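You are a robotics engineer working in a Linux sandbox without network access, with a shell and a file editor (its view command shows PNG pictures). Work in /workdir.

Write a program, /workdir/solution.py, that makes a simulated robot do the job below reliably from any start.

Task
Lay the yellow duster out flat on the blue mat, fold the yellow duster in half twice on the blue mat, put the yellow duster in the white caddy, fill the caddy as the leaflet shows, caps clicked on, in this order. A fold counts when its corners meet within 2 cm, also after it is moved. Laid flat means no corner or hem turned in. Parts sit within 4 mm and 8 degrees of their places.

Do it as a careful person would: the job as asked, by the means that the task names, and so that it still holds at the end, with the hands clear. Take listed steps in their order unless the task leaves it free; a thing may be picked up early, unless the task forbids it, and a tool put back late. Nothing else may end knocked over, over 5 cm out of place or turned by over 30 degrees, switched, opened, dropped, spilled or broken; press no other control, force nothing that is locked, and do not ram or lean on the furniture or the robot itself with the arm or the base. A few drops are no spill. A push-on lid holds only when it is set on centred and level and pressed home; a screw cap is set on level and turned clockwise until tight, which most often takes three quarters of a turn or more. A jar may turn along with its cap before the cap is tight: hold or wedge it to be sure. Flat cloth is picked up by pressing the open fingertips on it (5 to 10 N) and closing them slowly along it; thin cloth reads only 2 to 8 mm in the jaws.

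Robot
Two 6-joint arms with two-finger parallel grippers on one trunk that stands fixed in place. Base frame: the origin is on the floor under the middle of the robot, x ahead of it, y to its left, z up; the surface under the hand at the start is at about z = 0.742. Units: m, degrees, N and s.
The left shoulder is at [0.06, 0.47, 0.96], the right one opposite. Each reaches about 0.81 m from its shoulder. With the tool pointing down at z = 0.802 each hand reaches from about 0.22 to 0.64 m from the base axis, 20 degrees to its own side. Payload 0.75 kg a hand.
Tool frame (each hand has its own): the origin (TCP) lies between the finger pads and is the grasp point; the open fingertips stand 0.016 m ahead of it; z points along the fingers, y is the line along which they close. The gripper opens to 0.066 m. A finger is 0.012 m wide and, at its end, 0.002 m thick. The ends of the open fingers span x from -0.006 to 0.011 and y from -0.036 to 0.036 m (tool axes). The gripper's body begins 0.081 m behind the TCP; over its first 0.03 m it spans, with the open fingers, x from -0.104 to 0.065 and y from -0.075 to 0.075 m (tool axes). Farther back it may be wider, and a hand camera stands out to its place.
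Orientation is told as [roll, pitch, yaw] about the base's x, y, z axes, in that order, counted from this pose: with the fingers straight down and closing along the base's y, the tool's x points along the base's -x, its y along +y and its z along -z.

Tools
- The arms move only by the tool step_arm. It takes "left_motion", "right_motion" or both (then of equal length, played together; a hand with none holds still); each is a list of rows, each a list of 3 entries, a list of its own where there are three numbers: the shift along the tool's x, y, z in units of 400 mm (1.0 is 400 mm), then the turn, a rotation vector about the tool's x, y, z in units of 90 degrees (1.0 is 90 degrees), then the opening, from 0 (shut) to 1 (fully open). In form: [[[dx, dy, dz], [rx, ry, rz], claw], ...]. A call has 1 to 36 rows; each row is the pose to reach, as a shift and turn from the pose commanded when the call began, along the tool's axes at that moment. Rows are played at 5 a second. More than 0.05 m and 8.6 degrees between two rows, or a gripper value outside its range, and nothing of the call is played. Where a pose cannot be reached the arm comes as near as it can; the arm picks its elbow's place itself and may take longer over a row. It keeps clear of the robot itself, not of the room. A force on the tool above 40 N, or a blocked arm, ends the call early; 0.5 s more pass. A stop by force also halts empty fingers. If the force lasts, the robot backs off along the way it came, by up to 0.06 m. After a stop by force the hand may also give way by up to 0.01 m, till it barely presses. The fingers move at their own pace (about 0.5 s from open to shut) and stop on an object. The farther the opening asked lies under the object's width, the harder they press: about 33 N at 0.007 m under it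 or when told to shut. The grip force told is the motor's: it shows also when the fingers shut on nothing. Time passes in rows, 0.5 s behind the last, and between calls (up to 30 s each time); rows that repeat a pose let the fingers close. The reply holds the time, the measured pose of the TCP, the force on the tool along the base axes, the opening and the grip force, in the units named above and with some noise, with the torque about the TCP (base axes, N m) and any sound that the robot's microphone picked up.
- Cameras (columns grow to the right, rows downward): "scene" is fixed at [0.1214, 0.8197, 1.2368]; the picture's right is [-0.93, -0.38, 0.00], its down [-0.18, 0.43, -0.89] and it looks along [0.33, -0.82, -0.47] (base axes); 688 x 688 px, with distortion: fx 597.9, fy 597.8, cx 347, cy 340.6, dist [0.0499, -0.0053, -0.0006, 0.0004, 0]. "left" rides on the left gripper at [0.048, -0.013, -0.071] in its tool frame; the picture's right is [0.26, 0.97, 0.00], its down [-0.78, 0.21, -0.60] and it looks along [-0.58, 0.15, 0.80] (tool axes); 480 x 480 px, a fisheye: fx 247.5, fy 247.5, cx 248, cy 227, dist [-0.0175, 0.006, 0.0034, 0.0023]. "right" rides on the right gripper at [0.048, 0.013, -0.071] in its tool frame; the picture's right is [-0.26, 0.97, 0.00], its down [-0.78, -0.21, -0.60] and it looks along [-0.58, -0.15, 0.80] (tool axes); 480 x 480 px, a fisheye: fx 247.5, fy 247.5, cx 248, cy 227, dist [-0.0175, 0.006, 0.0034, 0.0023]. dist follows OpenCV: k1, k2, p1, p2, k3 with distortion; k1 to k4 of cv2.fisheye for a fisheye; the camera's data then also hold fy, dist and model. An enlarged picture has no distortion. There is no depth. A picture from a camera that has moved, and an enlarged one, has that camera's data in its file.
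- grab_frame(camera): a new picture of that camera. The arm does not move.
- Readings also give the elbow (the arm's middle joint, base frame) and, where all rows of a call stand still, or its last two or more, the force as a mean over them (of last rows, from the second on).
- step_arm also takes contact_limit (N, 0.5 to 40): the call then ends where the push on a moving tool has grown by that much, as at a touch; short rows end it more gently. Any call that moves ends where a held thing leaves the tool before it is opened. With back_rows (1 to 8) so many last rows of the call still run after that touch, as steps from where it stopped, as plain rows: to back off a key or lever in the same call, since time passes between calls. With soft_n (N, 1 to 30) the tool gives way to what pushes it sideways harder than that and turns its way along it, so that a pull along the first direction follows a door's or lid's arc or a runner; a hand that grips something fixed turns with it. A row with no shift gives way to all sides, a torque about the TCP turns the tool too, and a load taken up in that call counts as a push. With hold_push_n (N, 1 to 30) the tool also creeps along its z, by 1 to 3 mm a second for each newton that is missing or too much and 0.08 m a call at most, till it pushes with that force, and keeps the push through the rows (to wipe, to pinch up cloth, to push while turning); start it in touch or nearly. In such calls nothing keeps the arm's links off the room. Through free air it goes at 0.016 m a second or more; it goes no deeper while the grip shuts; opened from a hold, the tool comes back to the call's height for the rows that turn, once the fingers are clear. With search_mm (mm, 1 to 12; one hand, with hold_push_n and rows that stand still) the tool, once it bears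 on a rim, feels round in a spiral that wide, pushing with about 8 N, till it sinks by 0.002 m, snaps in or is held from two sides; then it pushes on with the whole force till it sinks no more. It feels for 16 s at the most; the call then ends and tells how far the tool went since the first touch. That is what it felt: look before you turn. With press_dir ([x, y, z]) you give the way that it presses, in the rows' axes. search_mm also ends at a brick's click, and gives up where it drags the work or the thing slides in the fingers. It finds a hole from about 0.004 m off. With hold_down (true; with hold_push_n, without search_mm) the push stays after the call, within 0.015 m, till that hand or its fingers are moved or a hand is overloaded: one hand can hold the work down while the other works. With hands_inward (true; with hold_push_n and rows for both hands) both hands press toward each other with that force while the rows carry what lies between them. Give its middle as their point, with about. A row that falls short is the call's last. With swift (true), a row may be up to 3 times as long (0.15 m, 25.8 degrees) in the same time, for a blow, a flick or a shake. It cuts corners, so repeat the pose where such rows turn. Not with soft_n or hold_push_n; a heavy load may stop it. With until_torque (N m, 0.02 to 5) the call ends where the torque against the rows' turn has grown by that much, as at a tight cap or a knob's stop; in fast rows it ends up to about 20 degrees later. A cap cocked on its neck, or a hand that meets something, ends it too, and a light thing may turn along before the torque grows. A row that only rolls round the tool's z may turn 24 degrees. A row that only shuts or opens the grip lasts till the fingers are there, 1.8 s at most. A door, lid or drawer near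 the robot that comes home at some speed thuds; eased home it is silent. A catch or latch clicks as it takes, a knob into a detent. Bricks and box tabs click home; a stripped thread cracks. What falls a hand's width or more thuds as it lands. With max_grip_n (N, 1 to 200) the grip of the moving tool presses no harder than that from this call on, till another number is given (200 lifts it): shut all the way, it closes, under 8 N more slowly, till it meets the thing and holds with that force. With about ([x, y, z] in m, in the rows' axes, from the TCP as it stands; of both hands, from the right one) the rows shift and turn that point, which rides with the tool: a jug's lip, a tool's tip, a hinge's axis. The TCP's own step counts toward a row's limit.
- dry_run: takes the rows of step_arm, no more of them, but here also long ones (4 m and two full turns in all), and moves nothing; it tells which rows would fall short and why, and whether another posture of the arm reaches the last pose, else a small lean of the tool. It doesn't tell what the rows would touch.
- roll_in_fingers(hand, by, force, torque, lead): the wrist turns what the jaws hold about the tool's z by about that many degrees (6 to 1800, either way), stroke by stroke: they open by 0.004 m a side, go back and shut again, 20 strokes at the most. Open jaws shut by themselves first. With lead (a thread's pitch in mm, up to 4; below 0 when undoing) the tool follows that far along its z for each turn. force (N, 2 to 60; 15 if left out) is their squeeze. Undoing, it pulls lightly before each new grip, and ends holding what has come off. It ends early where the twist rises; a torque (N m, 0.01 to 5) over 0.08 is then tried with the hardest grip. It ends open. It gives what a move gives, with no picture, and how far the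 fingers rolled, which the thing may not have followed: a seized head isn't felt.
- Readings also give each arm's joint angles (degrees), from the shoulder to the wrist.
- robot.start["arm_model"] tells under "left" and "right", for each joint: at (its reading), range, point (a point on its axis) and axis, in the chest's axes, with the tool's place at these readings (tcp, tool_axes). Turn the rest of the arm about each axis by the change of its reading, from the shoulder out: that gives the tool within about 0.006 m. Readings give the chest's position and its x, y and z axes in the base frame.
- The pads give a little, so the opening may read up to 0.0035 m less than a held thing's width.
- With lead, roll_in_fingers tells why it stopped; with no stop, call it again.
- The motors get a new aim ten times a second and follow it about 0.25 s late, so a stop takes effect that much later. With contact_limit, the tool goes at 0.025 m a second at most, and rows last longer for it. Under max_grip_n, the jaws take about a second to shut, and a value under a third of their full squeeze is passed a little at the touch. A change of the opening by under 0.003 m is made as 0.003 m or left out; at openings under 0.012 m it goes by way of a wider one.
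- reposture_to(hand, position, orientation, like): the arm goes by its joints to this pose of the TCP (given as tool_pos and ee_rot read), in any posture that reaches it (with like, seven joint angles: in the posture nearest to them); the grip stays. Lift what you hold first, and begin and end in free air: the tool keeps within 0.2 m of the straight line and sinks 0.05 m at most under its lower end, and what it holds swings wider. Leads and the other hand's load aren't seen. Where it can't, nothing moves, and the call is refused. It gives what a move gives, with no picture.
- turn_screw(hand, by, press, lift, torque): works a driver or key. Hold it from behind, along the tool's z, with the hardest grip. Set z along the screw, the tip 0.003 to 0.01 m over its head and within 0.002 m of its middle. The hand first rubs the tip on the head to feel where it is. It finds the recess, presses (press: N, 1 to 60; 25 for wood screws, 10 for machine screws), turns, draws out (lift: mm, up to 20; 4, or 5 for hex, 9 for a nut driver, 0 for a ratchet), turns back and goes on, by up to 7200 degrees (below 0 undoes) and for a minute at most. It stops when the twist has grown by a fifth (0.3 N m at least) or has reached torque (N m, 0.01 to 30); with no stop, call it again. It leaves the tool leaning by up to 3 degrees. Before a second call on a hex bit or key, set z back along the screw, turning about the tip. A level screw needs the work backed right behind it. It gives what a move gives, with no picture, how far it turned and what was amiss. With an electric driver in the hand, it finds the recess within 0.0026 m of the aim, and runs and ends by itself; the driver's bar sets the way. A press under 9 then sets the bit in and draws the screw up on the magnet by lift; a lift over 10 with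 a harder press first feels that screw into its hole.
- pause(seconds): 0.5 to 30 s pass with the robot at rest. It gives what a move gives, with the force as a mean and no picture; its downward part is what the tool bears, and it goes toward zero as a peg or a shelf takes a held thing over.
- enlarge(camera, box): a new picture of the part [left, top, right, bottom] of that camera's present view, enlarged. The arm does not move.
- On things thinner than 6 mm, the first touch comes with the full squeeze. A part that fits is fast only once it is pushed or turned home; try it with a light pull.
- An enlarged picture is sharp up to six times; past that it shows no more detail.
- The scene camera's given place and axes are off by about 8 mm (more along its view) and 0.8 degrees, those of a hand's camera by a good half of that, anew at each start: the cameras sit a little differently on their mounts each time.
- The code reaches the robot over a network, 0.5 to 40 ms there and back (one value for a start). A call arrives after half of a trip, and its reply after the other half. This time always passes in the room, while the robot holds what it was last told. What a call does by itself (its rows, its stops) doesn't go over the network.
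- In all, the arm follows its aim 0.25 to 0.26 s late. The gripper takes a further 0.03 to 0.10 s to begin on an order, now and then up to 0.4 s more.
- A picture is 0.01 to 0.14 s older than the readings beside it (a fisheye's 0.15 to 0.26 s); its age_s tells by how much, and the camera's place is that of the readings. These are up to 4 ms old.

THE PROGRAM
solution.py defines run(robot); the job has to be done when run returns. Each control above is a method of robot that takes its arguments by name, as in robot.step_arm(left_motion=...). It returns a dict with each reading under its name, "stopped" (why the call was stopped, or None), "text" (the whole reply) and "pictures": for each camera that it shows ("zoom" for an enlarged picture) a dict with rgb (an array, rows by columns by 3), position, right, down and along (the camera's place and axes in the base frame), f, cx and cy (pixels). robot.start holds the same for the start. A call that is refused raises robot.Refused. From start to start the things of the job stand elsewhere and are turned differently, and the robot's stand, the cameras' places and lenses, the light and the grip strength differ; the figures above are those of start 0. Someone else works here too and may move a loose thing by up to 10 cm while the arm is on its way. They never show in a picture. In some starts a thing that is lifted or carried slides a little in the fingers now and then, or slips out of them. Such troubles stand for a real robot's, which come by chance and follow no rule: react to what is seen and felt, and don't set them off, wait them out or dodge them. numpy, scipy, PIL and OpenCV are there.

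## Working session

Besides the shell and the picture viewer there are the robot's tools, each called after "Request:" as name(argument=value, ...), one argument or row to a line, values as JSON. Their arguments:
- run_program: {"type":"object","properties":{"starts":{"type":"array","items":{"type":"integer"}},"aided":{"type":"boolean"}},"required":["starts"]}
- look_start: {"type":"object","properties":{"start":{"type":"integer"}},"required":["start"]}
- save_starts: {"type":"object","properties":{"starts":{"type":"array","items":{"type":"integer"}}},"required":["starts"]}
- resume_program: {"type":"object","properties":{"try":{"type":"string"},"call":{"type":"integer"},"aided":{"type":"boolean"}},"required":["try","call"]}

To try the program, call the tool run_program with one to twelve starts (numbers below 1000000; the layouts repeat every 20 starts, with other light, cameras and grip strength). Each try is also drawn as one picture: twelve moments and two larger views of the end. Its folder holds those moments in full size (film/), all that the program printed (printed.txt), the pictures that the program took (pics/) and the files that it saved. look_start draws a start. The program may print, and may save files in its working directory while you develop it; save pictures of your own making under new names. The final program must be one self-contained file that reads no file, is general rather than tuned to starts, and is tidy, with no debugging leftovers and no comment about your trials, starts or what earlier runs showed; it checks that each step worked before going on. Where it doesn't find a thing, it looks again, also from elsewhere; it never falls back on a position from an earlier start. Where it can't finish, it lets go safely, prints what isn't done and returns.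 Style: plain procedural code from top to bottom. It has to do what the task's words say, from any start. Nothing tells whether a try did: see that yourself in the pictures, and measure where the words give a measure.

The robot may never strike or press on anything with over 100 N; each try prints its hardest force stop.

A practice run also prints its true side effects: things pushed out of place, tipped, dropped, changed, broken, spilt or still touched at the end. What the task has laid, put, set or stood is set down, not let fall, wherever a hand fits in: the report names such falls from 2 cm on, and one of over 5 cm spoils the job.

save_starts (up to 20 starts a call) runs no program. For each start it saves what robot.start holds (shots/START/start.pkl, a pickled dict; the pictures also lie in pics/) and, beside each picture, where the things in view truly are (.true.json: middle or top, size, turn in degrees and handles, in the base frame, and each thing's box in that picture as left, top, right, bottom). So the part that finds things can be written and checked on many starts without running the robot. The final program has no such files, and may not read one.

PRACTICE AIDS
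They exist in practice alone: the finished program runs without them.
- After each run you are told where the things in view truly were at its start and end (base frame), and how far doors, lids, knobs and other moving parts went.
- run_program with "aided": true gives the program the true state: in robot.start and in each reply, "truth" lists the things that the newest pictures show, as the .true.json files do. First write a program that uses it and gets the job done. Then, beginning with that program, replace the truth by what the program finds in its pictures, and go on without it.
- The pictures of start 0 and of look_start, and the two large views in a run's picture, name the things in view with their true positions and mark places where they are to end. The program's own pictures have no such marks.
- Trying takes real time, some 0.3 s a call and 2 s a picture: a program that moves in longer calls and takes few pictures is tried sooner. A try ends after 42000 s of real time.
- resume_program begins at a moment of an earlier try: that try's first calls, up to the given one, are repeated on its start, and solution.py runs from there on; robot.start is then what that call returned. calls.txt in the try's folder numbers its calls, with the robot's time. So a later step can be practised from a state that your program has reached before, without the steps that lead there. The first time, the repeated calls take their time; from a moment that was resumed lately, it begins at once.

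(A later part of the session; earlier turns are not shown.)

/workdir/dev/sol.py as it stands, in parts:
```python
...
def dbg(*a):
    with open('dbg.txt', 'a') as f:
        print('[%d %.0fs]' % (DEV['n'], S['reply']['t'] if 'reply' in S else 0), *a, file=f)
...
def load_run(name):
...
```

Request:
run_program(
  starts=[3014,3021,3043,3066,3080,3102,3128,3158,3179,3185,3215,3237],
  aided=true,
)

```text
start 3014: the program ran to its end; ended at 809 s after 792 calls; force stops 0; side effects: none; picture: runs/033_start3014/film.png
truly, at the start (base frame, m): yellow duster middle [0.344, 0.231, 0.762], its own corners [[0.392, 0.272, 0.741], [0.441, 0.188, 0.741], [0.317, 0.243, 0.795], [0.328, 0.332, 0.741]], 21% lying open; blue mat top [0.466, -0.09, 0.742], turned -90.0 degrees; white caddy top [0.419, -0.425, 0.745], turned -90.0 degrees; screen mist bottle middle [0.552, 0.344, 0.79], turned -71.0 degrees; swab tube middle [0.777, 0.228, 0.781], turned 135.0 degrees; lens brush middle [0.6, 0.192, 0.783], turned -119.0 degrees; air blower middle [0.486, 0.246, 0.797], turned -171.0 degrees; bottle cap middle [0.696, 0.239, 0.755], turned -151.0 degrees; tube cap middle [0.609, 0.275, 0.747], turned -159.0 degrees
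truly, at the end (base frame, m): yellow duster middle [0.344, 0.231, 0.762], its own corners [[0.392, 0.272, 0.741], [0.441, 0.188, 0.741], [0.317, 0.243, 0.795], [0.328, 0.332, 0.741]], 21% lying open; blue mat top [0.466, -0.09, 0.742], turned -90.0 degrees; white caddy top [0.39, -0.446, 0.745], turned -100.0 degrees; screen mist bottle middle [0.549, -0.395, 0.795], turned -163.0 degrees; swab tube middle [0.543, -0.261, 0.783], turned 125.0 degrees; lens brush middle [0.6, 0.192, 0.783], turned -119.0 degrees; air blower middle [0.486, 0.246, 0.797], turned -171.0 degrees; bottle cap middle [0.696, 0.239, 0.755], turned -151.0 degrees; tube cap middle [0.609, 0.275, 0.747], turned -159.0 degrees; white caddy middle [0.426, -0.453, 0.755], turned -100.0 degrees; green lead middle [0.446, -0.621, 0.742]; orange plug middle [0.577, -0.665, 0.744], turned -90.0 degrees; green plug middle [0.312, -0.62, 0.745], turned -90.0 degrees; cleaning kit leaflet middle [0.818, -0.075, 0.873], turned -89.0 degrees; yellow plug middle [0.578, -0.71, 0.745], turned -90.0 degrees
<run_path>.GiveUp: the tube is not in its place

start 3021: the program ran to its end; ended at 822 s after 723 calls; force stops 0; side effects: none; picture: runs/033_start3021/film.png
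truly, at the start (base frame, m): yellow duster middle [0.426, 0.451, 0.761], its own corners [[0.469, 0.486, 0.741], [0.521, 0.429, 0.743], [0.393, 0.472, 0.794], [0.363, 0.538, 0.742]], 19% lying open; blue mat top [0.566, 0.11, 0.742], turned -90.0 degrees; white caddy top [0.519, -0.225, 0.745], turned -90.0 degrees; screen mist bottle middle [0.572, 0.397, 0.79], turned 58.0 degrees; swab tube middle [0.649, 0.429, 0.781], turned -156.0 degrees; lens brush middle [0.647, 0.492, 0.783], turned -173.0 degrees; air blower middle [0.758, 0.528, 0.797], turned -164.0 degrees; bottle cap middle [0.671, 0.367, 0.755], turned 152.0 degrees; tube cap middle [0.742, 0.429, 0.747], turned -61.0 degrees; white caddy middle [0.556, -0.225, 0.755], turned -90.0 degrees
truly, at the end (base frame, m): yellow duster middle [0.426, 0.451, 0.761], its own corners [[0.469, 0.486, 0.741], [0.521, 0.429, 0.743], [0.393, 0.472, 0.794], [0.363, 0.538, 0.742]], 19% lying open; blue mat top [0.566, 0.11, 0.742], turned -90.0 degrees; white caddy top [0.512, -0.236, 0.745], turned -91.0 degrees; screen mist bottle middle [0.661, -0.161, 0.795], turned -12.0 degrees; swab tube middle [0.66, -0.21, 0.786], turned 125.0 degrees; lens brush middle [0.659, -0.254, 0.788], turned 115.0 degrees; air blower middle [0.658, -0.31, 0.802], turned 118.0 degrees; bottle cap middle [0.661, -0.161, 0.836], turned 74.0 degrees; tube cap middle [0.66, -0.21, 0.825], turned -104.0 degrees; green plug middle [0.412, -0.42, 0.745], turned -90.0 degrees; orange plug middle [0.414, -0.465, 0.744], turned -90.0 degrees; yellow plug middle [0.414, -0.51, 0.745], turned -90.0 degrees; green lead middle [0.546, -0.421, 0.742]; orange lead middle [0.546, -0.465, 0.742]; yellow lead middle [0.546, -0.51, 0.742];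 white caddy middle [0.549, -0.237, 0.755], turned -91.0 degrees

start 3043: the program ran to its end; ended at 805 s after 645 calls; force stops 0; side effects: none; picture: runs/033_start3043/film.png
truly, at the start (base frame, m): yellow duster middle [0.422, 0.28, 0.762], its own corners [[0.469, 0.311, 0.741], [0.525, 0.252, 0.741], [0.406, 0.3, 0.795], [0.402, 0.372, 0.741]], 20% lying open; blue mat top [0.566, -0.04, 0.742], turned -90.0 degrees; white caddy top [0.519, -0.375, 0.745], turned -90.0 degrees; screen mist bottle middle [0.756, 0.314, 0.79], turned -126.0 degrees; swab tube middle [0.642, 0.286, 0.781], turned -137.0 degrees; lens brush middle [0.555, 0.211, 0.783], turned -132.0 degrees; air blower middle [0.572, 0.415, 0.797], turned -18.0 degrees; bottle cap middle [0.634, 0.339, 0.755], turned -23.0 degrees; tube cap middle [0.559, 0.297, 0.747], turned -67.0 degrees; white caddy middle [0.556, -0.375, 0.755], turned -90.0 degrees
truly, at the end (base frame, m): yellow duster middle [0.422, 0.28, 0.762], its own corners [[0.469, 0.311, 0.741], [0.525, 0.252, 0.741], [0.406, 0.3, 0.795], [0.402, 0.372, 0.741]], 20% lying open; blue mat top [0.566, -0.04, 0.742], turned -90.0 degrees; white caddy top [0.507, -0.384, 0.745], turned -92.0 degrees; screen mist bottle middle [0.656, -0.311, 0.795], turned -155.0 degrees; swab tube middle [0.655, -0.36, 0.786], turned -158.0 degrees; lens brush middle [0.654, -0.406, 0.788], turned -176.0 degrees; air blower middle [0.652, -0.462, 0.802], turned -81.0 degrees; bottle cap middle [0.656, -0.311, 0.837], turned -98.0 degrees; tube cap middle [0.536, 0.197, 0.747], turned -42.0 degrees; orange plug middle [0.677, -0.615, 0.744], turned -90.0 degrees; yellow plug middle [0.678, -0.66, 0.745],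 turned -90.0 degrees; green plug middle [0.68, -0.57, 0.745], turned -90.0 degrees; orange lead middle [0.546, -0.615, 0.742]; yellow lead middle [0.546, -0.66, 0.742]; green lead middle [0.546, -0.57, 0.742]; yellow plug middle [0.414, -0.66, 0.745], turned -90.0 degrees
<run_path>.GiveUp: the bottle cap is not in its place

start 3066: the program ran to its end; ended at 798 s after 764 calls; force stops 0; side effects: none; picture: runs/033_start3066/film.png
truly, at the start (base frame, m): yellow duster middle [0.377, 0.298, 0.763], its own corners [[0.417, 0.361, 0.741], [0.469, 0.269, 0.741], [0.351, 0.322, 0.791], [0.288, 0.343, 0.741]], 20% lying open; blue mat top [0.516, -0.04, 0.742], turned -90.0 degrees; white caddy top [0.469, -0.375, 0.745], turned -90.0 degrees; screen mist bottle middle [0.701, 0.258, 0.79], turned -175.0 degrees; swab tube middle [0.556, 0.229, 0.781], turned -33.0 degrees; lens brush middle [0.522, 0.295, 0.783], turned -158.0 degrees; air blower middle [0.624, 0.235, 0.797], turned -145.0 degrees; bottle cap middle [0.701, 0.357, 0.755], turned 58.0 degrees; tube cap middle [0.592, 0.299, 0.747], turned -160.0 degrees
truly, at the end (base frame, m): yellow duster middle [0.377, 0.298, 0.763], its own corners [[0.417, 0.361, 0.741], [0.469, 0.269, 0.741], [0.351, 0.322, 0.791], [0.288, 0.343, 0.741]], 20% lying open; blue mat top [0.516, -0.04, 0.742], turned -90.0 degrees; white caddy top [0.407, -0.397, 0.745], turned -96.0 degrees; screen mist bottle middle [0.562, -0.335, 0.795], turned 119.0 degrees; swab tube middle [0.55, -0.205, 0.783], turned -97.0 degrees; lens brush middle [0.522, 0.295, 0.783], turned -158.0 degrees; air blower middle [0.624, 0.235, 0.797], turned -145.0 degrees; bottle cap middle [0.701, 0.357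, 0.755], turned 58.0 degrees; tube cap middle [0.592, 0.299, 0.747], turned -160.0 degrees; white caddy middle [0.444, -0.401, 0.755], turned -96.0 degrees; green lead middle [0.496, -0.57, 0.742]; green plug middle [0.63, -0.57, 0.745], turned -90.0 degrees; cleaning kit leaflet middle [0.871, -0.122, 0.873], turned -90.0 degrees; orange lead middle [0.496, -0.615, 0.742]; orange plug middle [0.627, -0.615, 0.744], turned -90.0 degrees; orange plug middle [0.365, -0.615, 0.744], turned -90.0 degrees
<run_path>.GiveUp: the tube is not in its place

start 3080: the program ran to its end; ended at 29 s after 29 calls; force stops 0; side effects: none; picture: runs/033_start3080/film.png
truly, at the start (base frame, m): yellow duster middle [0.327, 0.369, 0.758], its own corners [[0.385, 0.414, 0.741], [0.435, 0.328, 0.741], [0.224, 0.361, 0.745], [0.305, 0.459, 0.746]], 26% lying open; blue mat top [0.466, 0.01, 0.742], turned -90.0 degrees; white caddy top [0.419, -0.325, 0.745], turned -90.0 degrees; screen mist bottle middle [0.575, 0.375, 0.79], turned 123.0 degrees; swab tube middle [0.727, 0.25, 0.781], turned -96.0 degrees; lens brush middle [0.638, 0.394, 0.783], turned -24.0 degrees; air blower middle [0.509, 0.355, 0.797], turned -179.0 degrees; bottle cap middle [0.666, 0.273, 0.755], turned -170.0 degrees; tube cap middle [0.523, 0.292, 0.747], turned -34.0 degrees
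truly, at the end (base frame, m): yellow duster middle [0.327, 0.369, 0.758], its own corners [[0.385, 0.414, 0.741], [0.435, 0.328, 0.741], [0.224, 0.361, 0.745], [0.305, 0.459, 0.746]], 26% lying open; blue mat top [0.466, 0.01, 0.742], turned -90.0 degrees; white caddy top [0.419, -0.325, 0.745], turned -90.0 degrees; screen mist bottle middle [0.575, 0.375, 0.79], turned 123.0 degrees; swab tube middle [0.727, 0.25, 0.781], turned -96.0 degrees; lens brush middle [0.638, 0.394, 0.783], turned -24.0 degrees; air blower middle [0.509, 0.355, 0.797], turned -179.0 degrees; bottle cap middle [0.666, 0.273, 0.755], turned -170.0 degrees; tube cap middle [0.523, 0.292, 0.747], turned -34.0 degrees; green plug middle [0.312, -0.52, 0.745], turned -90.0 degrees; white caddy middle [0.456, -0.325, 0.755], turned -90.0 degrees; orange plug middle [0.314, -0.565, 0.744], turned -90.0 degrees; green lead middle [0.446, -0.521, 0.742]; orange lead middle [0.446, -0.565, 0.742]; yellow plug middle [0.314, -0.61, 0.745], turned -90.0 degrees; yellow lead middle [0.446, -0.61, 0.742]
TypeError: 'NoneType' object is not subscriptable

start 3102: the program ran to its end; ended at 458 s after 401 calls; force stops 0; side effects: none; picture: runs/033_start3102/film.png
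truly, at the start (base frame, m): yellow duster middle [0.333, 0.437, 0.762], its own corners [[0.374, 0.48, 0.741], [0.429, 0.407, 0.744], [0.313, 0.464, 0.794], [0.295, 0.524, 0.741]], 19% lying open; blue mat top [0.466, 0.11, 0.742], turned -90.0 degrees; white caddy top [0.419, -0.225, 0.745], turned -90.0 degrees; screen mist bottle middle [0.646, 0.475, 0.79], turned 6.0 degrees; swab tube middle [0.575, 0.372, 0.781], turned 16.0 degrees; lens brush middle [0.633, 0.334, 0.783], turned 28.0 degrees; air blower middle [0.488, 0.477, 0.797], turned 88.0 degrees; bottle cap middle [0.544, 0.458, 0.755], turned -107.0 degrees; tube cap middle [0.505, 0.374, 0.747], turned -125.0 degrees; white caddy middle [0.456, -0.225, 0.755], turned -90.0 degrees
truly, at the end (base frame, m): yellow duster middle [0.333, 0.437, 0.762], its own corners [[0.374, 0.48, 0.741], [0.429, 0.407, 0.744], [0.313, 0.464, 0.794], [0.295, 0.524, 0.741]], 19% lying open; blue mat top [0.466, 0.11, 0.742], turned -90.0 degrees; white caddy top [0.403, -0.238, 0.745], turned -96.0 degrees; screen mist bottle middle [0.556, -0.174, 0.795], turned -74.0 degrees; swab tube middle [0.562, -0.038, 0.755], turned -45.0 degrees; lens brush middle [0.633, 0.334, 0.783], turned 28.0 degrees; air blower middle [0.488, 0.477, 0.797], turned 88.0 degrees; bottle cap middle [0.544, 0.458, 0.755], turned -107.0 degrees; tube cap middle [0.505, 0.374, 0.747], turned -125.0 degrees; green plug middle [0.312, -0.42, 0.745], turned -90.0 degrees; orange plug middle [0.315, -0.465, 0.744], turned -90.0 degrees; yellow plug middle [0.314, -0.51, 0.745], turned -90.0 degrees; green lead middle [0.446, -0.42, 0.742]; orange lead middle [0.446, -0.465, 0.742]; yellow lead middle [0.446, -0.51, 0.742]; white caddy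 middle [0.439, -0.242, 0.755], turned -96.0 degrees
<run_path>.GiveUp: the tube is not in its place

start 3128: the program ran to its end; ended at 381 s after 271 calls; force stops 0; side effects: none; picture: runs/033_start3128/film.png
truly, at the start (base frame, m): yellow duster middle [0.329, 0.267, 0.76], its own corners [[0.38, 0.299, 0.741], [0.428, 0.242, 0.743], [0.284, 0.29, 0.787], [0.293, 0.365, 0.741]], 20% lying open; blue mat top [0.466, -0.09, 0.742], turned -90.0 degrees; white caddy top [0.419, -0.425, 0.745], turned -90.0 degrees; screen mist bottle middle [0.674, 0.309, 0.79], turned 121.0 degrees; swab tube middle [0.469, 0.2, 0.781], turned 88.0 degrees; lens brush middle [0.621, 0.323, 0.783], turned -102.0 degrees; air blower middle [0.605, 0.249, 0.797], turned 89.0 degrees; bottle cap middle [0.714, 0.254, 0.755], turned -151.0 degrees; tube cap middle [0.583, 0.164, 0.747], turned -101.0 degrees
truly, at the end (base frame, m): yellow duster middle [0.329, 0.267, 0.76], its own corners [[0.38, 0.299, 0.741], [0.428, 0.242, 0.743], [0.284, 0.29, 0.787], [0.293, 0.365, 0.741]], 20% lying open; blue mat top [0.466, -0.09, 0.742], turned -90.0 degrees; white caddy top [0.422, -0.427, 0.745], turned -91.0 degrees; screen mist bottle middle [0.57, -0.351, 0.795], turned 25.0 degrees; swab tube middle [0.57, -0.399, 0.786], turned 62.0 degrees; lens brush middle [0.569, -0.444, 0.788], turned -154.0 degrees; air blower middle [0.567, -0.5, 0.802], turned 29.0 degrees; bottle cap middle [0.57, -0.351, 0.837], turned 137.0 degrees; tube cap middle [0.583, 0.164, 0.747], turned -101.0 degrees; white caddy middle [0.459, -0.427, 0.755], turned -91.0 degrees; green plug middle [0.312, -0.62, 0.745], turned -90.0 degrees; green lead middle [0.446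, -0.621, 0.742]; orange plug middle [0.314, -0.665, 0.744], turned -90.0 degrees; orange lead middle [0.446, -0.665, 0.742]; yellow plug middle [0.314, -0.71, 0.745], turned -90.0 degrees
<run_path>.GiveUp: the bottle cap is not in its place

start 3158: the program ran to its end; ended at 607 s after 430 calls; force stops 0; side effects: none; picture: runs/033_start3158/film.png
truly, at the start (base frame, m): yellow duster middle [0.383, 0.427, 0.762], its own corners [[0.428, 0.474, 0.741], [0.484, 0.412, 0.749], [0.354, 0.445, 0.794], [0.36, 0.485, 0.741]], 19% lying open; blue mat top [0.516, 0.06, 0.742], turned -90.0 degrees; white caddy top [0.469, -0.275, 0.745], turned -90.0 degrees; screen mist bottle middle [0.712, 0.445, 0.79], turned -162.0 degrees; swab tube middle [0.558, 0.332, 0.781], turned 174.0 degrees; lens brush middle [0.601, 0.416, 0.783], turned 165.0 degrees; air blower middle [0.519, 0.178, 0.799], turned 40.0 degrees; bottle cap middle [0.625, 0.319, 0.755], turned -180.0 degrees; tube cap middle [0.758, 0.378, 0.747], turned 131.0 degrees; white caddy middle [0.506, -0.275, 0.755], turned -90.0 degrees
truly, at the end (base frame, m): yellow duster middle [0.383, 0.427, 0.762], its own corners [[0.428, 0.474, 0.741], [0.484, 0.412, 0.749], [0.354, 0.445, 0.794], [0.36, 0.485, 0.741]], 19% lying open; blue mat top [0.516, 0.06, 0.742], turned -90.0 degrees; white caddy top [0.471, -0.275, 0.745], turned -90.0 degrees; screen mist bottle middle [0.618, -0.198, 0.795], turned 125.0 degrees; swab tube middle [0.619, -0.247, 0.786], turned 136.0 degrees; lens brush middle [0.619, -0.292, 0.788], turned 104.0 degrees; air blower middle [0.618, -0.348, 0.802], turned 0.0 degrees; bottle cap middle [0.618, -0.198, 0.837], turned 116.0 degrees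; tube cap middle [0.758, 0.378, 0.747], turned 131.0 degrees; green plug middle [0.362, -0.47, 0.745], turned -90.0 degrees; orange plug middle [0.365, -0.515, 0.744], turned -90.0 degrees; yellow plug middle [0.364, -0.56, 0.745], turned -90.0 degrees; green lead middle [0.496, -0.47, 0.742]; orange lead middle [0.496, -0.515, 0.742]; white caddy middle [0.508, -0.275, 0.755], turned -90.0 degrees; yellow lead middle [0.496, -0.56, 0.742]
<run_path>.GiveUp: the bottle cap is not in its place

start 3179: the program ran to its end; ended at 456 s after 374 calls; force stops 0; side effects: none; picture: runs/033_start3179/film.png
truly, at the start (base frame, m): yellow duster middle [0.394, 0.329, 0.758], its own corners [[0.465, 0.402, 0.741], [0.51, 0.319, 0.741], [0.327, 0.32, 0.741], [0.37, 0.417, 0.741]], 27% lying open; blue mat top [0.516, 0.01, 0.742], turned -90.0 degrees; white caddy top [0.469, -0.325, 0.745], turned -90.0 degrees; screen mist bottle middle [0.748, 0.285, 0.79], turned 86.0 degrees; swab tube middle [0.784, 0.387, 0.781], turned 178.0 degrees; lens brush middle [0.451, 0.441, 0.783], turned -15.0 degrees; air blower middle [0.543, 0.404, 0.797], turned -31.0 degrees; bottle cap middle [0.726, 0.35, 0.755], turned 53.0 degrees; tube cap middle [0.676, 0.254, 0.747], turned 93.0 degrees; white caddy middle [0.506, -0.325, 0.755], turned -90.0 degrees
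truly, at the end (base frame, m): yellow duster middle [0.394, 0.329, 0.758], its own corners [[0.465, 0.402, 0.741], [0.51, 0.319, 0.741], [0.327, 0.32, 0.741], [0.37, 0.417, 0.741]], 27% lying open; blue mat top [0.516, 0.01, 0.742], turned -90.0 degrees; white caddy top [0.45, -0.335, 0.745], turned -93.0 degrees; screen mist bottle middle [0.601, -0.267, 0.795], turned 0.0 degrees; swab tube middle [0.599, -0.315, 0.786], turned 139.0 degrees; lens brush middle [0.595, -0.36, 0.788], turned -130.0 degrees; air blower middle [0.543, 0.404, 0.797], turned -31.0 degrees; bottle cap middle [0.726, 0.35, 0.755], turned 53.0 degrees; tube cap middle [0.676, 0.254, 0.747], turned 93.0 degrees; green plug middle [0.362, -0.52, 0.745], turned -90.0 degrees; orange plug middle [0.364, -0.565, 0.744], turned -90.0 degrees; white caddy middle [0.487, -0.337, 0.755], turned -93.0 degrees; green lead middle [0.496, -0.521, 0.742]; yellow plug middle [0.364, -0.61, 0.745], turned -90.0 degrees; orange lead middle [0.496, -0.565, 0.742]; yellow lead middle [0.496, -0.61, 0.742]
<run_path>.GiveUp: the brush is not in its place

start 3185: the program ran to its end; ended at 395 s after 285 calls; force stops 0; side effects: none; picture: runs/033_start3185/film.png
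truly, at the start (base frame, m): yellow duster middle [0.328, 0.459, 0.761], its own corners [[0.379, 0.502, 0.741], [0.421, 0.413, 0.741], [0.307, 0.471, 0.794], [0.296, 0.557, 0.741]], 21% lying open; blue mat top [0.466, 0.11, 0.742], turned -90.0 degrees; white caddy top [0.419, -0.225, 0.745], turned -90.0 degrees; screen mist bottle middle [0.716, 0.378, 0.79], turned 71.0 degrees; swab tube middle [0.51, 0.458, 0.781], turned 168.0 degrees; lens brush middle [0.666, 0.54, 0.783], turned -177.0 degrees; air blower middle [0.586, 0.384, 0.797], turned 1.0 degrees; bottle cap middle [0.57, 0.474, 0.755], turned -104.0 degrees; tube cap middle [0.454, 0.386, 0.747], turned -93.0 degrees; white caddy middle [0.456, -0.225, 0.755], turned -90.0 degrees
truly, at the end (base frame, m): yellow duster middle [0.328, 0.459, 0.761], its own corners [[0.379, 0.502, 0.741], [0.421, 0.413, 0.741], [0.307, 0.471, 0.794], [0.296, 0.557, 0.741]], 21% lying open; blue mat top [0.466, 0.11, 0.742], turned -90.0 degrees; white caddy top [0.422, -0.225, 0.745], turned -90.0 degrees; screen mist bottle middle [0.568, -0.146, 0.795], turned 4.0 degrees; swab tube middle [0.569, -0.195, 0.786], turned 110.0 degrees; lens brush middle [0.569, -0.24, 0.788], turned 110.0 degrees; air blower middle [0.568, -0.297, 0.802], turned -63.0 degrees; bottle cap middle [0.569, -0.146, 0.837], turned 177.0 degrees; tube cap middle [0.454, 0.386, 0.747], turned -93.0 degrees; green plug middle [0.312, -0.42, 0.745], turned -90.0 degrees; orange plug middle [0.315, -0.465, 0.744], turned -90.0 degrees; yellow plug middle [0.314, -0.51, 0.745], turned -90.0 degrees; green lead middle [0.446, -0.42, 0.742]; orange lead middle [0.446, -0.465, 0.742]; yellow lead middle [0.446, -0.51, 0.742]; white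 caddy middle [0.459, -0.225, 0.755], turned -90.0 degrees
<run_path>.GiveUp: the bottle cap is not in its place

start 3215: the program ran to its end; ended at 973 s after 851 calls; force stops 0; side effects: none; picture: runs/033_start3215/film.png
truly, at the start (base frame, m): yellow duster middle [0.335, 0.323, 0.762], its own corners [[0.385, 0.4, 0.741], [0.427, 0.294, 0.741], [0.332, 0.324, 0.807], [0.294, 0.427, 0.741]], 21% lying open; blue mat top [0.466, 0.01, 0.742], turned -90.0 degrees; white caddy top [0.419, -0.325, 0.745], turned -90.0 degrees; screen mist bottle middle [0.547, 0.267, 0.79], turned -59.0 degrees; swab tube middle [0.545, 0.331, 0.781], turned -157.0 degrees; lens brush middle [0.698, 0.268, 0.783], turned -11.0 degrees; air blower middle [0.758, 0.343, 0.797], turned -178.0 degrees; bottle cap middle [0.449, 0.411, 0.755], turned -84.0 degrees; tube cap middle [0.496, 0.32, 0.747], turned 6.0 degrees
truly, at the end (base frame, m): yellow duster middle [0.335, 0.323, 0.762], its own corners [[0.385, 0.4, 0.741], [0.427, 0.294, 0.741], [0.332, 0.324, 0.807], [0.294, 0.427, 0.741]], 21% lying open; blue mat top [0.466, 0.01, 0.742], turned -90.0 degrees; white caddy top [0.37, -0.337, 0.745], turned -92.0 degrees; screen mist bottle middle [0.519, -0.264, 0.795], turned -87.0 degrees; swab tube middle [0.518, -0.312, 0.786], turned 151.0 degrees; lens brush middle [0.516, -0.357, 0.788], turned -70.0 degrees; air blower middle [0.515, -0.414, 0.802], turned 109.0 degrees; bottle cap middle [0.519, -0.264, 0.837], turned 180.0 degrees; tube cap middle [0.496, 0.32, 0.747], turned 6.0 degrees; white caddy middle [0.407, -0.338, 0.755], turned -92.0 degrees; green plug middle [0.312, -0.52, 0.745], turned -90.0 degrees; orange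 plug middle [0.314, -0.565, 0.744], turned -90.0 degrees; green lead middle [0.446, -0.521, 0.742]; orange lead middle [0.446, -0.565, 0.742]; yellow plug middle [0.314, -0.61, 0.745], turned -90.0 degrees; yellow lead middle [0.446, -0.61, 0.742]
<run_path>.GiveUp: the bottle cap is not in its place

start 3237: the program ran to its end; ended at 960 s after 963 calls; force stops 0; side effects: none; picture: runs/033_start3237/film.png
truly, at the start (base frame, m): yellow duster middle [0.367, 0.277, 0.766], its own corners [[0.42, 0.317, 0.741], [0.465, 0.242, 0.741], [0.327, 0.285, 0.802], [0.314, 0.368, 0.741]], 20% lying open; blue mat top [0.516, -0.04, 0.742], turned -90.0 degrees; white caddy top [0.469, -0.375, 0.745], turned -90.0 degrees; screen mist bottle middle [0.608, 0.233, 0.79], turned -59.0 degrees; swab tube middle [0.736, 0.234, 0.781], turned -174.0 degrees; lens brush middle [0.691, 0.311, 0.783], turned 100.0 degrees; air blower middle [0.528, 0.382, 0.797], turned 180.0 degrees; bottle cap middle [0.498, 0.298, 0.755], turned -40.0 degrees; tube cap middle [0.668, 0.263, 0.747], turned 102.0 degrees
truly, at the end (base frame, m): yellow duster middle [0.367, 0.277, 0.766], its own corners [[0.42, 0.317, 0.741], [0.465, 0.242, 0.741], [0.327, 0.285, 0.802], [0.314, 0.368, 0.741]], 20% lying open; blue mat top [0.516, -0.04, 0.742], turned -90.0 degrees; white caddy top [0.415, -0.394, 0.745], turned -98.0 degrees; screen mist bottle middle [0.573, -0.337, 0.795], turned -140.0 degrees; swab tube middle [0.56, -0.211, 0.783], turned 167.0 degrees; lens brush middle [0.691, 0.311, 0.783], turned 100.0 degrees; air blower middle [0.528, 0.382, 0.797], turned 180.0 degrees; bottle cap middle [0.498, 0.298, 0.755], turned -40.0 degrees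; tube cap middle [0.668, 0.263, 0.747], turned 102.0 degrees; white caddy middle [0.452, -0.399, 0.755], turned -98.0 degrees; green lead middle [0.496, -0.571, 0.742]; cleaning kit leaflet middle [0.859, -0.172, 0.873], turned -89.0 degrees; green plug middle [0.63, -0.57, 0.745], turned -90.0 degrees; orange plug middle [0.627, -0.615, 0.744], turned -90.0 degrees
<run_path>.GiveUp: the tube is not in its place
```

```bash
cd /workdir; grep -h "way in" runs/033*/dbg.txt | awk '{print $5*$6}' | sort | uniq -c | tr '\n' ' '; echo; grep -v "refit\|way in\|carry\|located\|left" runs/033_start3066/dbg.txt | sed -n 2,34p | cut -c1-150; echo; grep -v "way in\|carry\|located" runs/033_start3185/dbg.txt | tail -42 | grep -v "^ \|Trace" | cut -c1-170
```

```text
     92 -13     520 -18       3 -8      11 13     127 18       4 8 
[29 29s] CHECKPOINT found 29
[29 29s] plan right bottle None
[33 37s] gripped bottle [-17.8    25.      0.002] 0.0301 20.3 [-2.8  1.5  1.1]
[35 43s] held bottle 0 [-2.6, -0.2, 2.9] [0.8, -0.2, -0.4] 0.0301
[37 45s] stood [ 2.6  1.  -1.4]
[40 49s] plan right bottle (np.float64(0.0), array([48.217, 25.   ,  0.002]), array([17.616, 25.   ,  0.002]))
[44 56s] gripped bottle [48.217 25.     0.002] 0.0299 19.9 [-0.3 -1.4  1.9]
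[48 64s] well bottle right 16.8 11.2 [0.4, -0.7, -0.3]
[48 64s] held bottle 0 [-0.1, 0.7, -0.3] [-0.0, -0.1, 0.0] 0.0299
[48 64s] line [-2.2, 0.2, 8.8] truly ([12.0, 2.5, 41.5], 18)
[54 68s] well bottle right 17.0 12.2 [0.9, 0.7, 0.7]
[54 68s] held bottle 0 [-0.3, 0.1, -0.5] [-0.3, -0.0, 0.1] 0.0299
[54 68s] line [0.2, 1.5, -1.5] truly ([14.0, 4.5, 31.5], 18)
[55 70s] entered [ 1.8 -0.2  2.5] [-14.5, -4.6, 0.2] ([14.0, 3.5, 18.5], 18)
[56 72s] entered [0.3 0.7 0.7] [9.5, 3.1, -2.6] ([0.0, -2.5, 15.5], 0)
[58 72s] well bottle right 13.6 8.9 [1.2, -0.8, -0.8]
[58 72s] held bottle 0 [2.5, -1.6, 4.3] [0.3, 2.6, -0.1] 0.0299
[58 72s] in? [-0.7 -1.1 10.9]
[59 74s] bottomed [ 1.1 -0.8  2.6] ([1.0, -2.5, 0.5], 2)
[62 78s] CHECKPOINT bottle 62
[62 78s] plan right tube None
[68 86s] gripped tube [-25.388  25.      0.002] 0.0246 21.8 [-0.2 -0.5  0.3]
[70 89s] held tube 0 [-0.1, -0.2, -0.1] [0.5, -0.1, -0.2] 0.0246
[72 91s] stood [ 0.3  2.4 -2.9]
[75 95s] plan right tube (np.float64(0.36), array([59.197, 25.   ,  0.002]), array([57.898, 25.   ,  0.002]))
[81 104s] gripped tube [59.197 25.     0.002] 0.0246 20.0 [ 1.3 -1.7 -1.9]
[85 114s] well tube right 8.7 10.7 [-0.1, -0.3, 0.0]
[85 114s] held tube 0 [2.3, -1.2, -3.1] [0.6, 2.1, -0.2] 0.0246
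[85 114s] line [-1.4, -3.6, 8.7] truly ([-8.0, -13.0, 41.0], 18)
[90 117s] well tube right 7.6 8.8 [0.2, 0.7, -0.5]
[90 117s] held tube 0 [-0.1, -0.5, 0.4] [0.1, 0.3, -0.0] 0.0246
[90 117s] line [0.4, -0.9, -1.8] truly ([-5.0, -10.0, 30.0], 18)
[91 120s] entered [-0.3 -1.5  1.2] [9.8, 0.3, -3.6] ([-7.0, -12.0, 20.0], 18)

[183 243s] CHECKPOINT blower 183
[183 243s] plan right bottle cap None
[183 243s] plan left bottle cap (np.float64(0.7), array([-0.192, 25.   ,  0.009]), array([0.403, 0.077, 0.742]))
[185 248s] refit bottle cap 1 0.99 err [2.1, -1.1, 0.2] tilt 0.0/0
[190 253s] gripped bottle cap [-0.192 25.     0.009] 0.0256 14.9 [1.7 0.4 2.6]
[192 258s] refit bottle cap 1 0.99 err [0.2, 0.2, 1.6] tilt 0.5/0
[192 258s] held bottle cap 0 [0.3, -0.2, -1.2] [-0.2, 0.1, 0.1] 0.0256
[194 260s] stood [-1.5  1.5 -2.7]
[197 264s] refit bottle cap 1 0.99 err [-0.2, -0.1, 0.3] tilt 0.0/0
[197 264s] plan right bottle cap (np.float64(0.7), array([57.675, 25.   ,  0.009]), array([32.187, 25.   ,  0.009]))
[199 268s] refit bottle cap 1 0.99 err [-1.0, 0.1, 0.3] tilt 0.0/0
[204 273s] gripped bottle cap [57.675 25.     0.009] 0.0263 15.3 [0.8 2.3 7. ]
[208 281s] refit bottle 1 0.97 err [-0.4, -0.1, 1.1] tilt 0.3/0
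[208 281s] refit bottle 1 0.99 err [2.9, -2.4, -2.0] tilt 0.6/0
[208 281s] refit bottle cap 2 0.95 err [-0.3, -0.4, -0.5] tilt 2.0/0
[208 281s] held bottle cap 0 [-0.4, 1.5, -1.5] [-0.6, -2.0, 0.3] 0.0263
[208 281s] line [0.9, 2.3, 9.3] truly ([1.0, 2.0, 42.5], 0)
[214 284s] refit bottle 1 0.97 err [0.4, -0.8, 1.1] tilt 0.2/0
[214 284s] refit bottle 1 0.99 err [1.5, -1.0, -1.7] tilt 0.6/0
[214 284s] refit bottle cap 2 0.98 err [-1.2, -0.8, 0.3] tilt 0.4/3
[214 284s] held bottle cap 0 [-0.1, 0.1, -0.6] [0.0, -0.6, 0.0] 0.0263
[214 284s] line [-1.5, 0.2, -1.9] truly ([0.0, 0.0, 30.5], 3)
[215 288s] entered [ 1.  -1.  -0.3] [0.2, -0.9, 2.8] ([0.0, 0.0, 1.5], 3)
[217 288s] refit bottle 1 0.96 err [4.0, 2.7, 6.5] tilt 0.5/0
[217 288s] refit bottle 1 0.98 err [4.1, -3.5, 0.3] tilt 0.4/0
[217 288s] refit bottle cap 2 0.99 err [4.1, 2.2, -2.4] tilt 2.3/3
[217 288s] held bottle cap 0 [-3.0, -1.1, 4.7] [-1.4, 1.9, 0.6] 0.0263
[217 288s] in? [-0.2 -1.2 -7.1]
[217 288s] bottomed [ 1.  -1.  -0.3] ([0.0, 0.0, 1.5], 3)
[220 291s] refit bottle cap 1 0.95 err [-7.0, -3.7, 5.0] tilt 0.0/0
<run_path>.GiveUp: the bottle cap is not in its place

[285 395s] wall 1192
```

```bash
cd /workdir && grep -v "refit\|carry\|located\|left\|well" runs/033_start3066/dbg.txt | awk '/^\[(9[0-9]|1[0-2][0-9]) /' | cut -c1-120 | head -24; python3 - <<'E'
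import sys; sys.path.insert(0,'/workdir/dev')
from sol import *
log,vs=load_run('033_start3066')
print([v['n'] for v in vs if 85<=v['n']<=112])
E
```

```text
[90 117s] held tube 0 [-0.1, -0.5, 0.4] [0.1, 0.3, -0.0] 0.0246
[90 117s] way in 18 -1
[90 117s] line [0.4, -0.9, -1.8] truly ([-5.0, -10.0, 30.0], 18)
[91 120s] entered [-0.3 -1.5  1.2] [9.8, 0.3, -3.6] ([-7.0, -12.0, 20.0], 18)
[92 122s] entered [0.9 1.5 2.4] [-9.4, -2.0, 0.2] ([0.0, -2.0, 13.0], 0)
[94 122s] held tube -20 [-18.4, -1.0, 4.9] [12.6, 0.6, -4.0] 0.0246
[94 122s] in? [10.6 15.6 16. ]
[95 124s] way in 18 -1
[99 126s] held tube 20 [18.7, 0.6, -5.8] [-12.9, -0.3, 4.2] 0.0246
[99 126s] way in 18 -1
[99 126s] line [-10.1, -16.4, 6.3] truly ([-11.0, -18.0, 41.0], 5)
[105 131s] held tube 0 [0.5, -0.8, -0.8] [0.2, 0.6, -0.0] 0.0246
[105 131s] way in 18 -1
[105 131s] line [1.0, -1.7, -1.0] truly ([-7.0, -11.0, 31.0], 18)
[109 133s] held tube 0 [0.6, -1.7, 0.3] [-0.7, 1.2, 0.4] 0.0246
[109 133s] way in 18 -1
[109 133s] line [0.5, -2.4, -2.9] truly ([-7.0, -11.0, 31.0], 18)
[113 135s] held tube 0 [1.1, -2.3, -0.7] [-0.8, 1.8, 0.6] 0.0246
[113 135s] way in 18 -1
[113 135s] line [1.5, -1.5, -1.9] truly ([-7.0, -9.0, 31.0], 19)
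[114 137s] entered [-0.5  0.6 -0.9] [9.9, 0.6, -1.5] ([-8.0, -13.0, 23.0], 21)
[115 140s] entered [-0.6  3.8  1.7] [-9.3, -1.6, -0.1] ([1.0, -5.0, 14.0], 5)
[117 140s] held tube -40 [-21.9, 0.8, 8.4] [15.9, -0.5, -5.2] 0.0246
[117 140s] in? [13.6 13.9 16.4]
[85, 89, 90, 93, 94, 98, 99, 104, 105, 108, 109, 112]
```

```bash
cd /workdir && grep "^\[94 " runs/033_start3066/dbg.txt | cut -c1-120; cat dev/p6.py dev/p8.py; python3 dev/p6.py 330 4 033_3066:89 033_3066:90 033_3066:93 033_3066:94 033_3185:213 033_3185:214 033_3185:216 033_3185:217
```

```text
[94 122s] well tube right 8.8 6.1 [-1.3, -2.8, -0.8]
[94 122s] well tube left 12.8 8.1 [-1.0, 1.3, -0.5]
[94 122s] refit tube 2 0.79 err [6.6, 7.4, 2.5] tilt 12.8/0
[94 122s] refit tube 2 0.5 err [-4.7, -13.8, 6.2] tilt 4.2/0
[94 122s] refit tube 2 0.81 err [6.8, 7.6, 1.8] tilt 13.0/0
[94 122s] held tube -20 [-18.4, -1.0, 4.9] [12.6, 0.6, -4.0] 0.0246
[94 122s] in? [10.6 15.6 16. ]
import sys; sys.path.insert(0,'/workdir/dev')
from sol import *
# p6.py size cols run:n[:part] ...   pictures by call number
ims=[]; size=int(sys.argv[1])
for a in sys.argv[3:]:
    run,n=a.split(':')[:2]; log,vs=load_run('*'.join(run.split('_'))); v=img(min(vs,key=lambda v:abs(v['n']-int(n))))
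    im=cv2.resize(v['rgb'],(size,size),interpolation=cv2.INTER_AREA); cv2.putText(im,'%s n%d'%(run,v['n']),(3,12),0,.42,(255,0,255),1); ims.append(im)
grid(ims,int(sys.argv[2]))
import sys; sys.path.insert(0,'/workdir/dev')
from sol import *
# p8.py size cols run:n:part  overlay of the model at the true place (shifted by the best fit)
ims=[]; size=int(sys.argv[1])
for a in sys.argv[3:]:
    run,n,name=a.split(':'); name=name.replace('_',' '); log,vs=load_run('*'.join(run.split('_'))); v=img(min(vs,key=lambda v:abs(v['n']-int(n))))
    load_truth([l for l in log if l['n']<=v['n']][::-1]); c=to_mine(truth(TN[name])['centre']); place=(c-UP*PARTS[name][1]/2,UP); S['parts']={}
    place,sh=fit_part(name,[v],place,(.002,.002,.002,2,2,0),.004)
    k=size/v['rgb'].shape[0]; im=cv2.resize(v['rgb'],(size,size),interpolation=cv2.INTER_CUBIC)
    for ring in rings_of(name,place,40):
        for p in project(v,ring): cv2.circle(im,(int((p[0]+.5)*k),int((p[1]+.5)*k)),0,(0,255,0),-1)
    cv2.putText(im,'%s n%d %.2f'%(run,v['n'],sh),(3,12),0,.42,(255,0,255),1); ims.append(im); print(off_truth(name,place))
grid(ims,int(sys.argv[2]))
```

View /workdir/v/a.png

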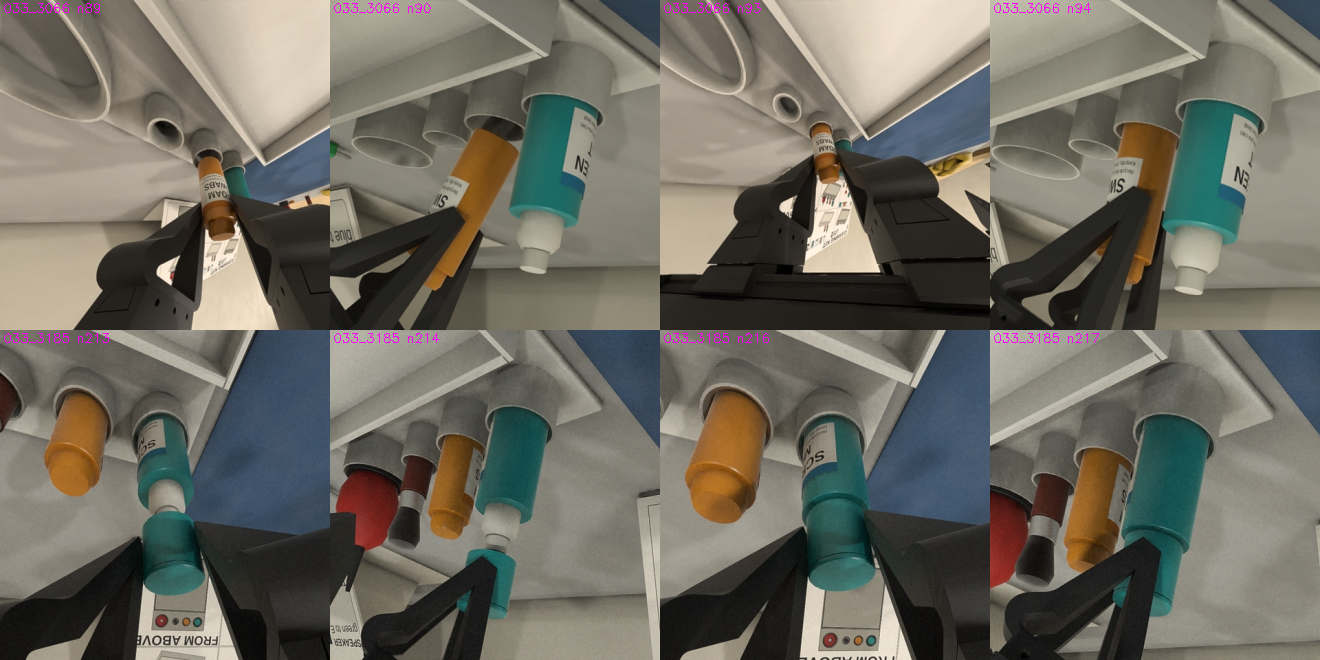

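```bash
cd /workdir && grep -h "pushed\|capped\|SOUND\|STOP" runs/033*/dbg.txt | cut -c1-130 | head -24; grep -h "\] caddy" runs/033*/dbg.txt | awk '{print $1,$NF}' | tr '\n' ' '; echo; for s in 3102 3179; do grep -v "refit\|carry\|left\|well\|way in\|^ \|Trace" runs/033_start$s/dbg.txt | tail -24 | head -14| cut -c1-120; echo; done
```

```text
[550 639s] pushed 10 [-1.5 -1.8  0.1] [2.3, 2.0, 11.8] 0
[551 640s] pushed 17 [ 0.3 -1.4  0.4] [-5.1, -2.4, 15.2] 0
[552 642s] pushed 24 [ 0.6 -2.2  0.9] [-1.6, 0.0, 19.3] 0
[553 642s] SOUND heard snap
[553 643s] pushed 30 [ 0.5 -1.2  1.4] [4.8, 2.9, 24.1] 0
[554 644s] pushed 36 [ 0.7 -0.9  1.4] [-3.8, -2.4, 25.8] 0
[557 648s] capped 0 ([0.0, 0.0, 1.5], 0) ([2.0, -3.5, -0.5], 0)
[562 654s] pushed 10 [-0.8  0.8  1. ] [2.2, 1.7, 12.3] 0
[563 656s] pushed 17 [0.7 1.4 1.2] [-5.6, -2.8, 16.0] 0
[564 657s] pushed 24 [1.4 1.6 1.4] [-5.2, -3.3, 21.0] 0
[565 658s] pushed 30 [1.6 1.7 1.4] [-7.7, -3.7, 22.9] 0
[566 660s] pushed 36 [1.7 1.6 1.5] [0.6, 0.6, 28.2] 0
[569 663s] capped 0 ([0.0, 0.0, 1.5], 0) ([2.0, -3.5, -0.5], 0)
[705 796s] pushed 10 [-1.2 -0.6  0.8] [0.9, 1.3, 11.9] 0
[706 798s] pushed 17 [ 0.1 -0.2  1.9] [4.0, 2.3, 15.3] 0
[707 798s] SOUND heard snap
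[707 800s] pushed 24 [0.4 0.5 2.2] [3.7, 1.9, 20.1] 0
[708 801s] pushed 30 [0.4 0.5 2.2] [5.4, 3.1, 23.2] 0
[709 802s] pushed 36 [0.8 1.  2.3] [-5.3, -1.8, 27.9] 0
[712 806s] capped 0 ([0.0, 0.0, 0.4], 0) ([1.0, -5.0, 0.0], 0)
[714 810s] pushed 10 [-2.7  2.   2.3] [5.6, 2.3, 11.9] 0
[715 811s] pushed 17 [-1.5  2.9  2.4] [-2.8, -1.5, 14.7] 0
[716 812s] pushed 24 [-0.8  2.9  2.3] [-2.1, -0.8, 20.2] 0
[717 814s] pushed 30 [-1.3  2.9  2.4] [0.1, -0.3, 24.0] 0
[24 1.9 [252 1.7 [262 1.9 [503 2.0 [735 1.9 [24 2.1 [376 1.6 [383 1.6 [396 1.8 [476 1.2 [483 1.2 [490 1.1 [497 1.1 [598 1.5 [630 1.4 [24 3.4 [24 3.3 [24 1.4 [24 2.7 [308 1.0 [24 2.9 [24 2.8 [24 2.9 [24 3.5 [168 1.1 [24 2.6 [662 1.0 [693 1.0 [719 1.2 [726 1.1 [733 1.3 [24 3.2 
[322 334s] line [0.2, 1.0, 0.1] truly ([-7.0, -22.0, 31.0], 18)
[323 336s] entered [-0.2  0.7  0.2] [7.3, 3.0, -3.3] ([-5.0, -26.0, 20.0], 18)
[324 338s] entered [0.2 1.2 2.7] [-6.4, -3.2, 0.7] ([1.0, -16.0, 12.0], 1)
[326 338s] held tube 0 [-6.5, 0.6, 3.8] [4.6, -0.6, -1.9] 0.0244
[326 338s] in? [ 8.2  6.7 11.6]
[327 340s] BACK
[330 347s] held tube 0 [-13.9, -1.5, 3.1] [11.3, 1.3, -2.8] 0.0244
[333 351s] stood [-1.3 -0.1 -3.4]
[341 360s] located tube 0.0 0.5 err [-410.5, -549.8, 26.0] tilt 0.0/90
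[346 368s] located tube 0.12 0.42 err [307.2, 71.3, 26.0] tilt 0.0/90
[351 377s] located tube 0.01 0.24 err [-18.6, -30.5, 28.0] tilt 0.0/90
[356 385s] located tube 0.0 0.5 err [-410.5, -549.8, 26.0] tilt 0.0/90
[361 393s] located tube 0.03 0.45 err [278.3, 62.6, 26.0] tilt 0.0/90
[366 400s] located tube 0.0 0.5 err [-410.5, -549.8, 26.0] tilt 0.0/90

[298 347s] line [1.8, 1.2, 1.0] truly ([-7.0, -13.0, 33.0], 17)
[301 348s] held brush 0 [-0.1, -0.1, 1.1] [-0.4, -0.2, 0.1] 0.0167
[301 348s] line [0.7, 0.6, -1.4] truly ([-10.0, -15.0, 31.0], 17)
[302 350s] entered [ 0.3 -0.1 -0.4] [6.4, 0.6, -3.7] ([-14.0, -19.0, 22.0], 22)
[303 352s] entered [0.  2.1 1.6] [-6.7, -1.8, 0.2] ([-3.0, -11.0, 14.0], 5)
[305 352s] held brush 0 [-3.8, -0.4, 3.2] [5.2, 0.7, -1.5] 0.0167
[305 352s] in? [ 1.9 -0.9 11.8]
[306 354s] bottomed [-0.5  1.5  0.4] ([-1.0, -10.0, 1.0], 1)
[314 365s] located brush 0.02 0.5 err [2.4, 3.6, -5.0] tilt 0.0/0
[319 372s] located brush 0.0 0.5 err [-441.6, -239.4, -5.0] tilt 0.0/0
[324 380s] located brush 0.07 0.59 err [24.4, -73.8, -5.0] tilt 0.0/0
[329 388s] located brush 0.06 0.5 err [-324.6, -239.4, -5.0] tilt 0.0/0
[334 395s] located brush 0.0 0.5 err [-441.6, -239.4, -5.0] tilt 0.0/0
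[339 402s] located brush 0.0 0.5 err [-441.6, -239.4, -5.0] tilt 0.0/0
```

```bash
cd /workdir && python3 - <<'E'
import glob,re,numpy as np
rows=[]
for d in sorted(glob.glob('runs/033_*')):
    L=open(d+'/dbg.txt').read().split('\n'); name=None; first=False
    for i,l in enumerate(L):
        m=re.search(r'gripped (\w+( cap)?)',l)
        if m: name=m.group(1); first=True
        if 'entered' in l and 'entered' not in L[i+1]:
            n=[float(x) for x in re.findall(r'-?\d+\.?\d*',l.split('entered')[1])]
            rows.append((d[-4:],name,first,n[2],n[5],n[8],n[9])); first=False
for nm in ['bottle','tube','brush','blower','bottle cap','tube cap']:
    print(nm,' '.join('%.0f/%.0f/%.0f/%d°'%r[3:] for r in rows if r[1]==nm and r[2]))
print('later', [r for r in rows if not r[2] and (r[5]>19 and 'cap' not in r[1] or r[3]<-3)])
E
grep -h "held" runs/033*/dbg.txt | awk '{print $NF}' | sort -n | sed -n '1p;$p'; grep -c BACK runs/033*/dbg.txt | cut -d: -f2 | tr '\n' ' '; grep -h "left the\|STOP" runs/033*/dbg.txt | head
```

```text
bottle -0/-4/14/2° 2/-4/12/1° 1/-4/12/4° 3/0/8/2° 1/-4/14/1° 1/-3/16/0° 1/-3/12/1° 1/-4/14/1° 0/-2/12/1° 1/-2/14/0° 2/1/12/0° 0/-4/14/2° 1/-3/14/2° 1/-4/16/2°
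tube 2/1/12/1° 2/1/14/1° 1/1/12/1° 2/2/13/1° 1/1/13/1° 2/1/12/1° 2/1/12/1° 3/2/12/0° 2/2/12/1° 4/1/11/0° 2/2/13/0° 2/1/13/0° 3/1/9/1° 2/0/13/0° 2/0/12/1° 2/0/14/0° 3/1/14/0° 0/1/16/4° 0/2/15/2° -8/9/24/8° -10/11/25/3° 3/1/11/1° 2/1/12/1° 3/1/12/1° 1/2/13/0° 2/1/13/0° 1/2/14/0° 3/1/12/1° 2/0/12/1° 3/1/11/0° 3/1/12/1° 2/2/13/1° 2/1/12/1° 3/2/13/0° 2/1/13/0° 3/-0/12/0° 3/1/12/0° 3/1/12/1° 2/1/14/3° -10/12/25/3° -10/11/25/3° -9/9/25/4° -9/9/25/4° -10/9/25/3°
brush 1/-4/14/3° 2/1/12/3° -1/-3/16/3° -0/-3/16/1° 1/0/13/6° -2/-3/18/4° 0/-2/16/2°
blower -0/-4/16/2° 0/-4/14/2° 3/2/14/2° 3/1/12/3° -1/-2/18/1° -0/-4/18/2° -1/-3/18/2° 0/-2/18/2°
bottle cap -0/4/2/4° -1/4/2/3° 0/5/2/1° 1/2/2/2° -0/3/2/3° -0/3/2/1°
tube cap -6/-1/10/0° -5/3/9/2°
later [('3066', 'tube', False, -9.1, 8.3, 25.0, 11.0), ('3066', 'tube', False, -8.5, 8.4, 25.0, 8.0), ('3066', 'tube', False, -9.5, 10.3, 25.0, 7.0), ('3066', 'tube', False, -8.0, 10.0, 24.0, 7.0), ('3066', 'tube', False, -10.4, 10.9, 25.0, 7.0), ('3066', 'tube', False, -9.6, 10.4, 25.0, 7.0), ('3066', 'tube', False, -9.4, 10.2, 25.0, 6.0), ('3066', 'tube', False, -9.3, 10.2, 25.0, 7.0), ('3066', 'tube', False, -9.4, 10.4, 25.0, 6.0), ('3066', 'tube', False, -10.2, 11.9, 25.0, 11.0), ('3066', 'tube', False, -10.1, 11.4, 25.0, 10.0), ('3066', 'tube', False, -9.8, 10.8, 25.0, 8.0), ('3066', 'tube', False, -9.4, 9.9, 25.0, 5.0), ('3066', 'tube', False, -9.8, 3.1, 25.0, 11.0), ('3066', 'tube', False, -9.4, 11.9, 25.0, 8.0), ('3215', 'blower', False, -0.9, -1.9, 19.5, 3.0), ('3237', 'tube', False, -9.8, 9.7, 25.0, 6.0), ('3237', 'tube', False, -10.4, 9.7, 25.0, 4.0), ('3237', 'tube', False, -9.7, 9.7, 25.0, 3.0), ('3237', 'tube', False, -9.6, 10.1, 25.0, 2.0), ('3237', 'tube', False, -8.8, 2.4, 25.0, 1.0), ('3237', 'tube', False, -9.6, 10.1, 25.0, 3.0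), ('3237', 'tube', False, -9.0, 10.0, 25.0, 6.0), ('3237', 'tube', False, -9.4, 10.4, 25.0, 2.0), ('3237', 'tube', False, -9.7, 10.8, 25.0, 3.0), ('3237', 'tube', False, -9.2, 10.3, 25.0, 4.0), ('3237', 'tube', False, -9.1, 11.0, 25.0, 3.0), ('3237', 'tube', False, -9.3, 10.5, 25.0, 2.0), ('3237', 'tube', False, -12.5, 13.7, 25.0, 4.0)]
0.0165
0.0385
8 6 2 8 0 3 0 0 2 0 6 9 
```

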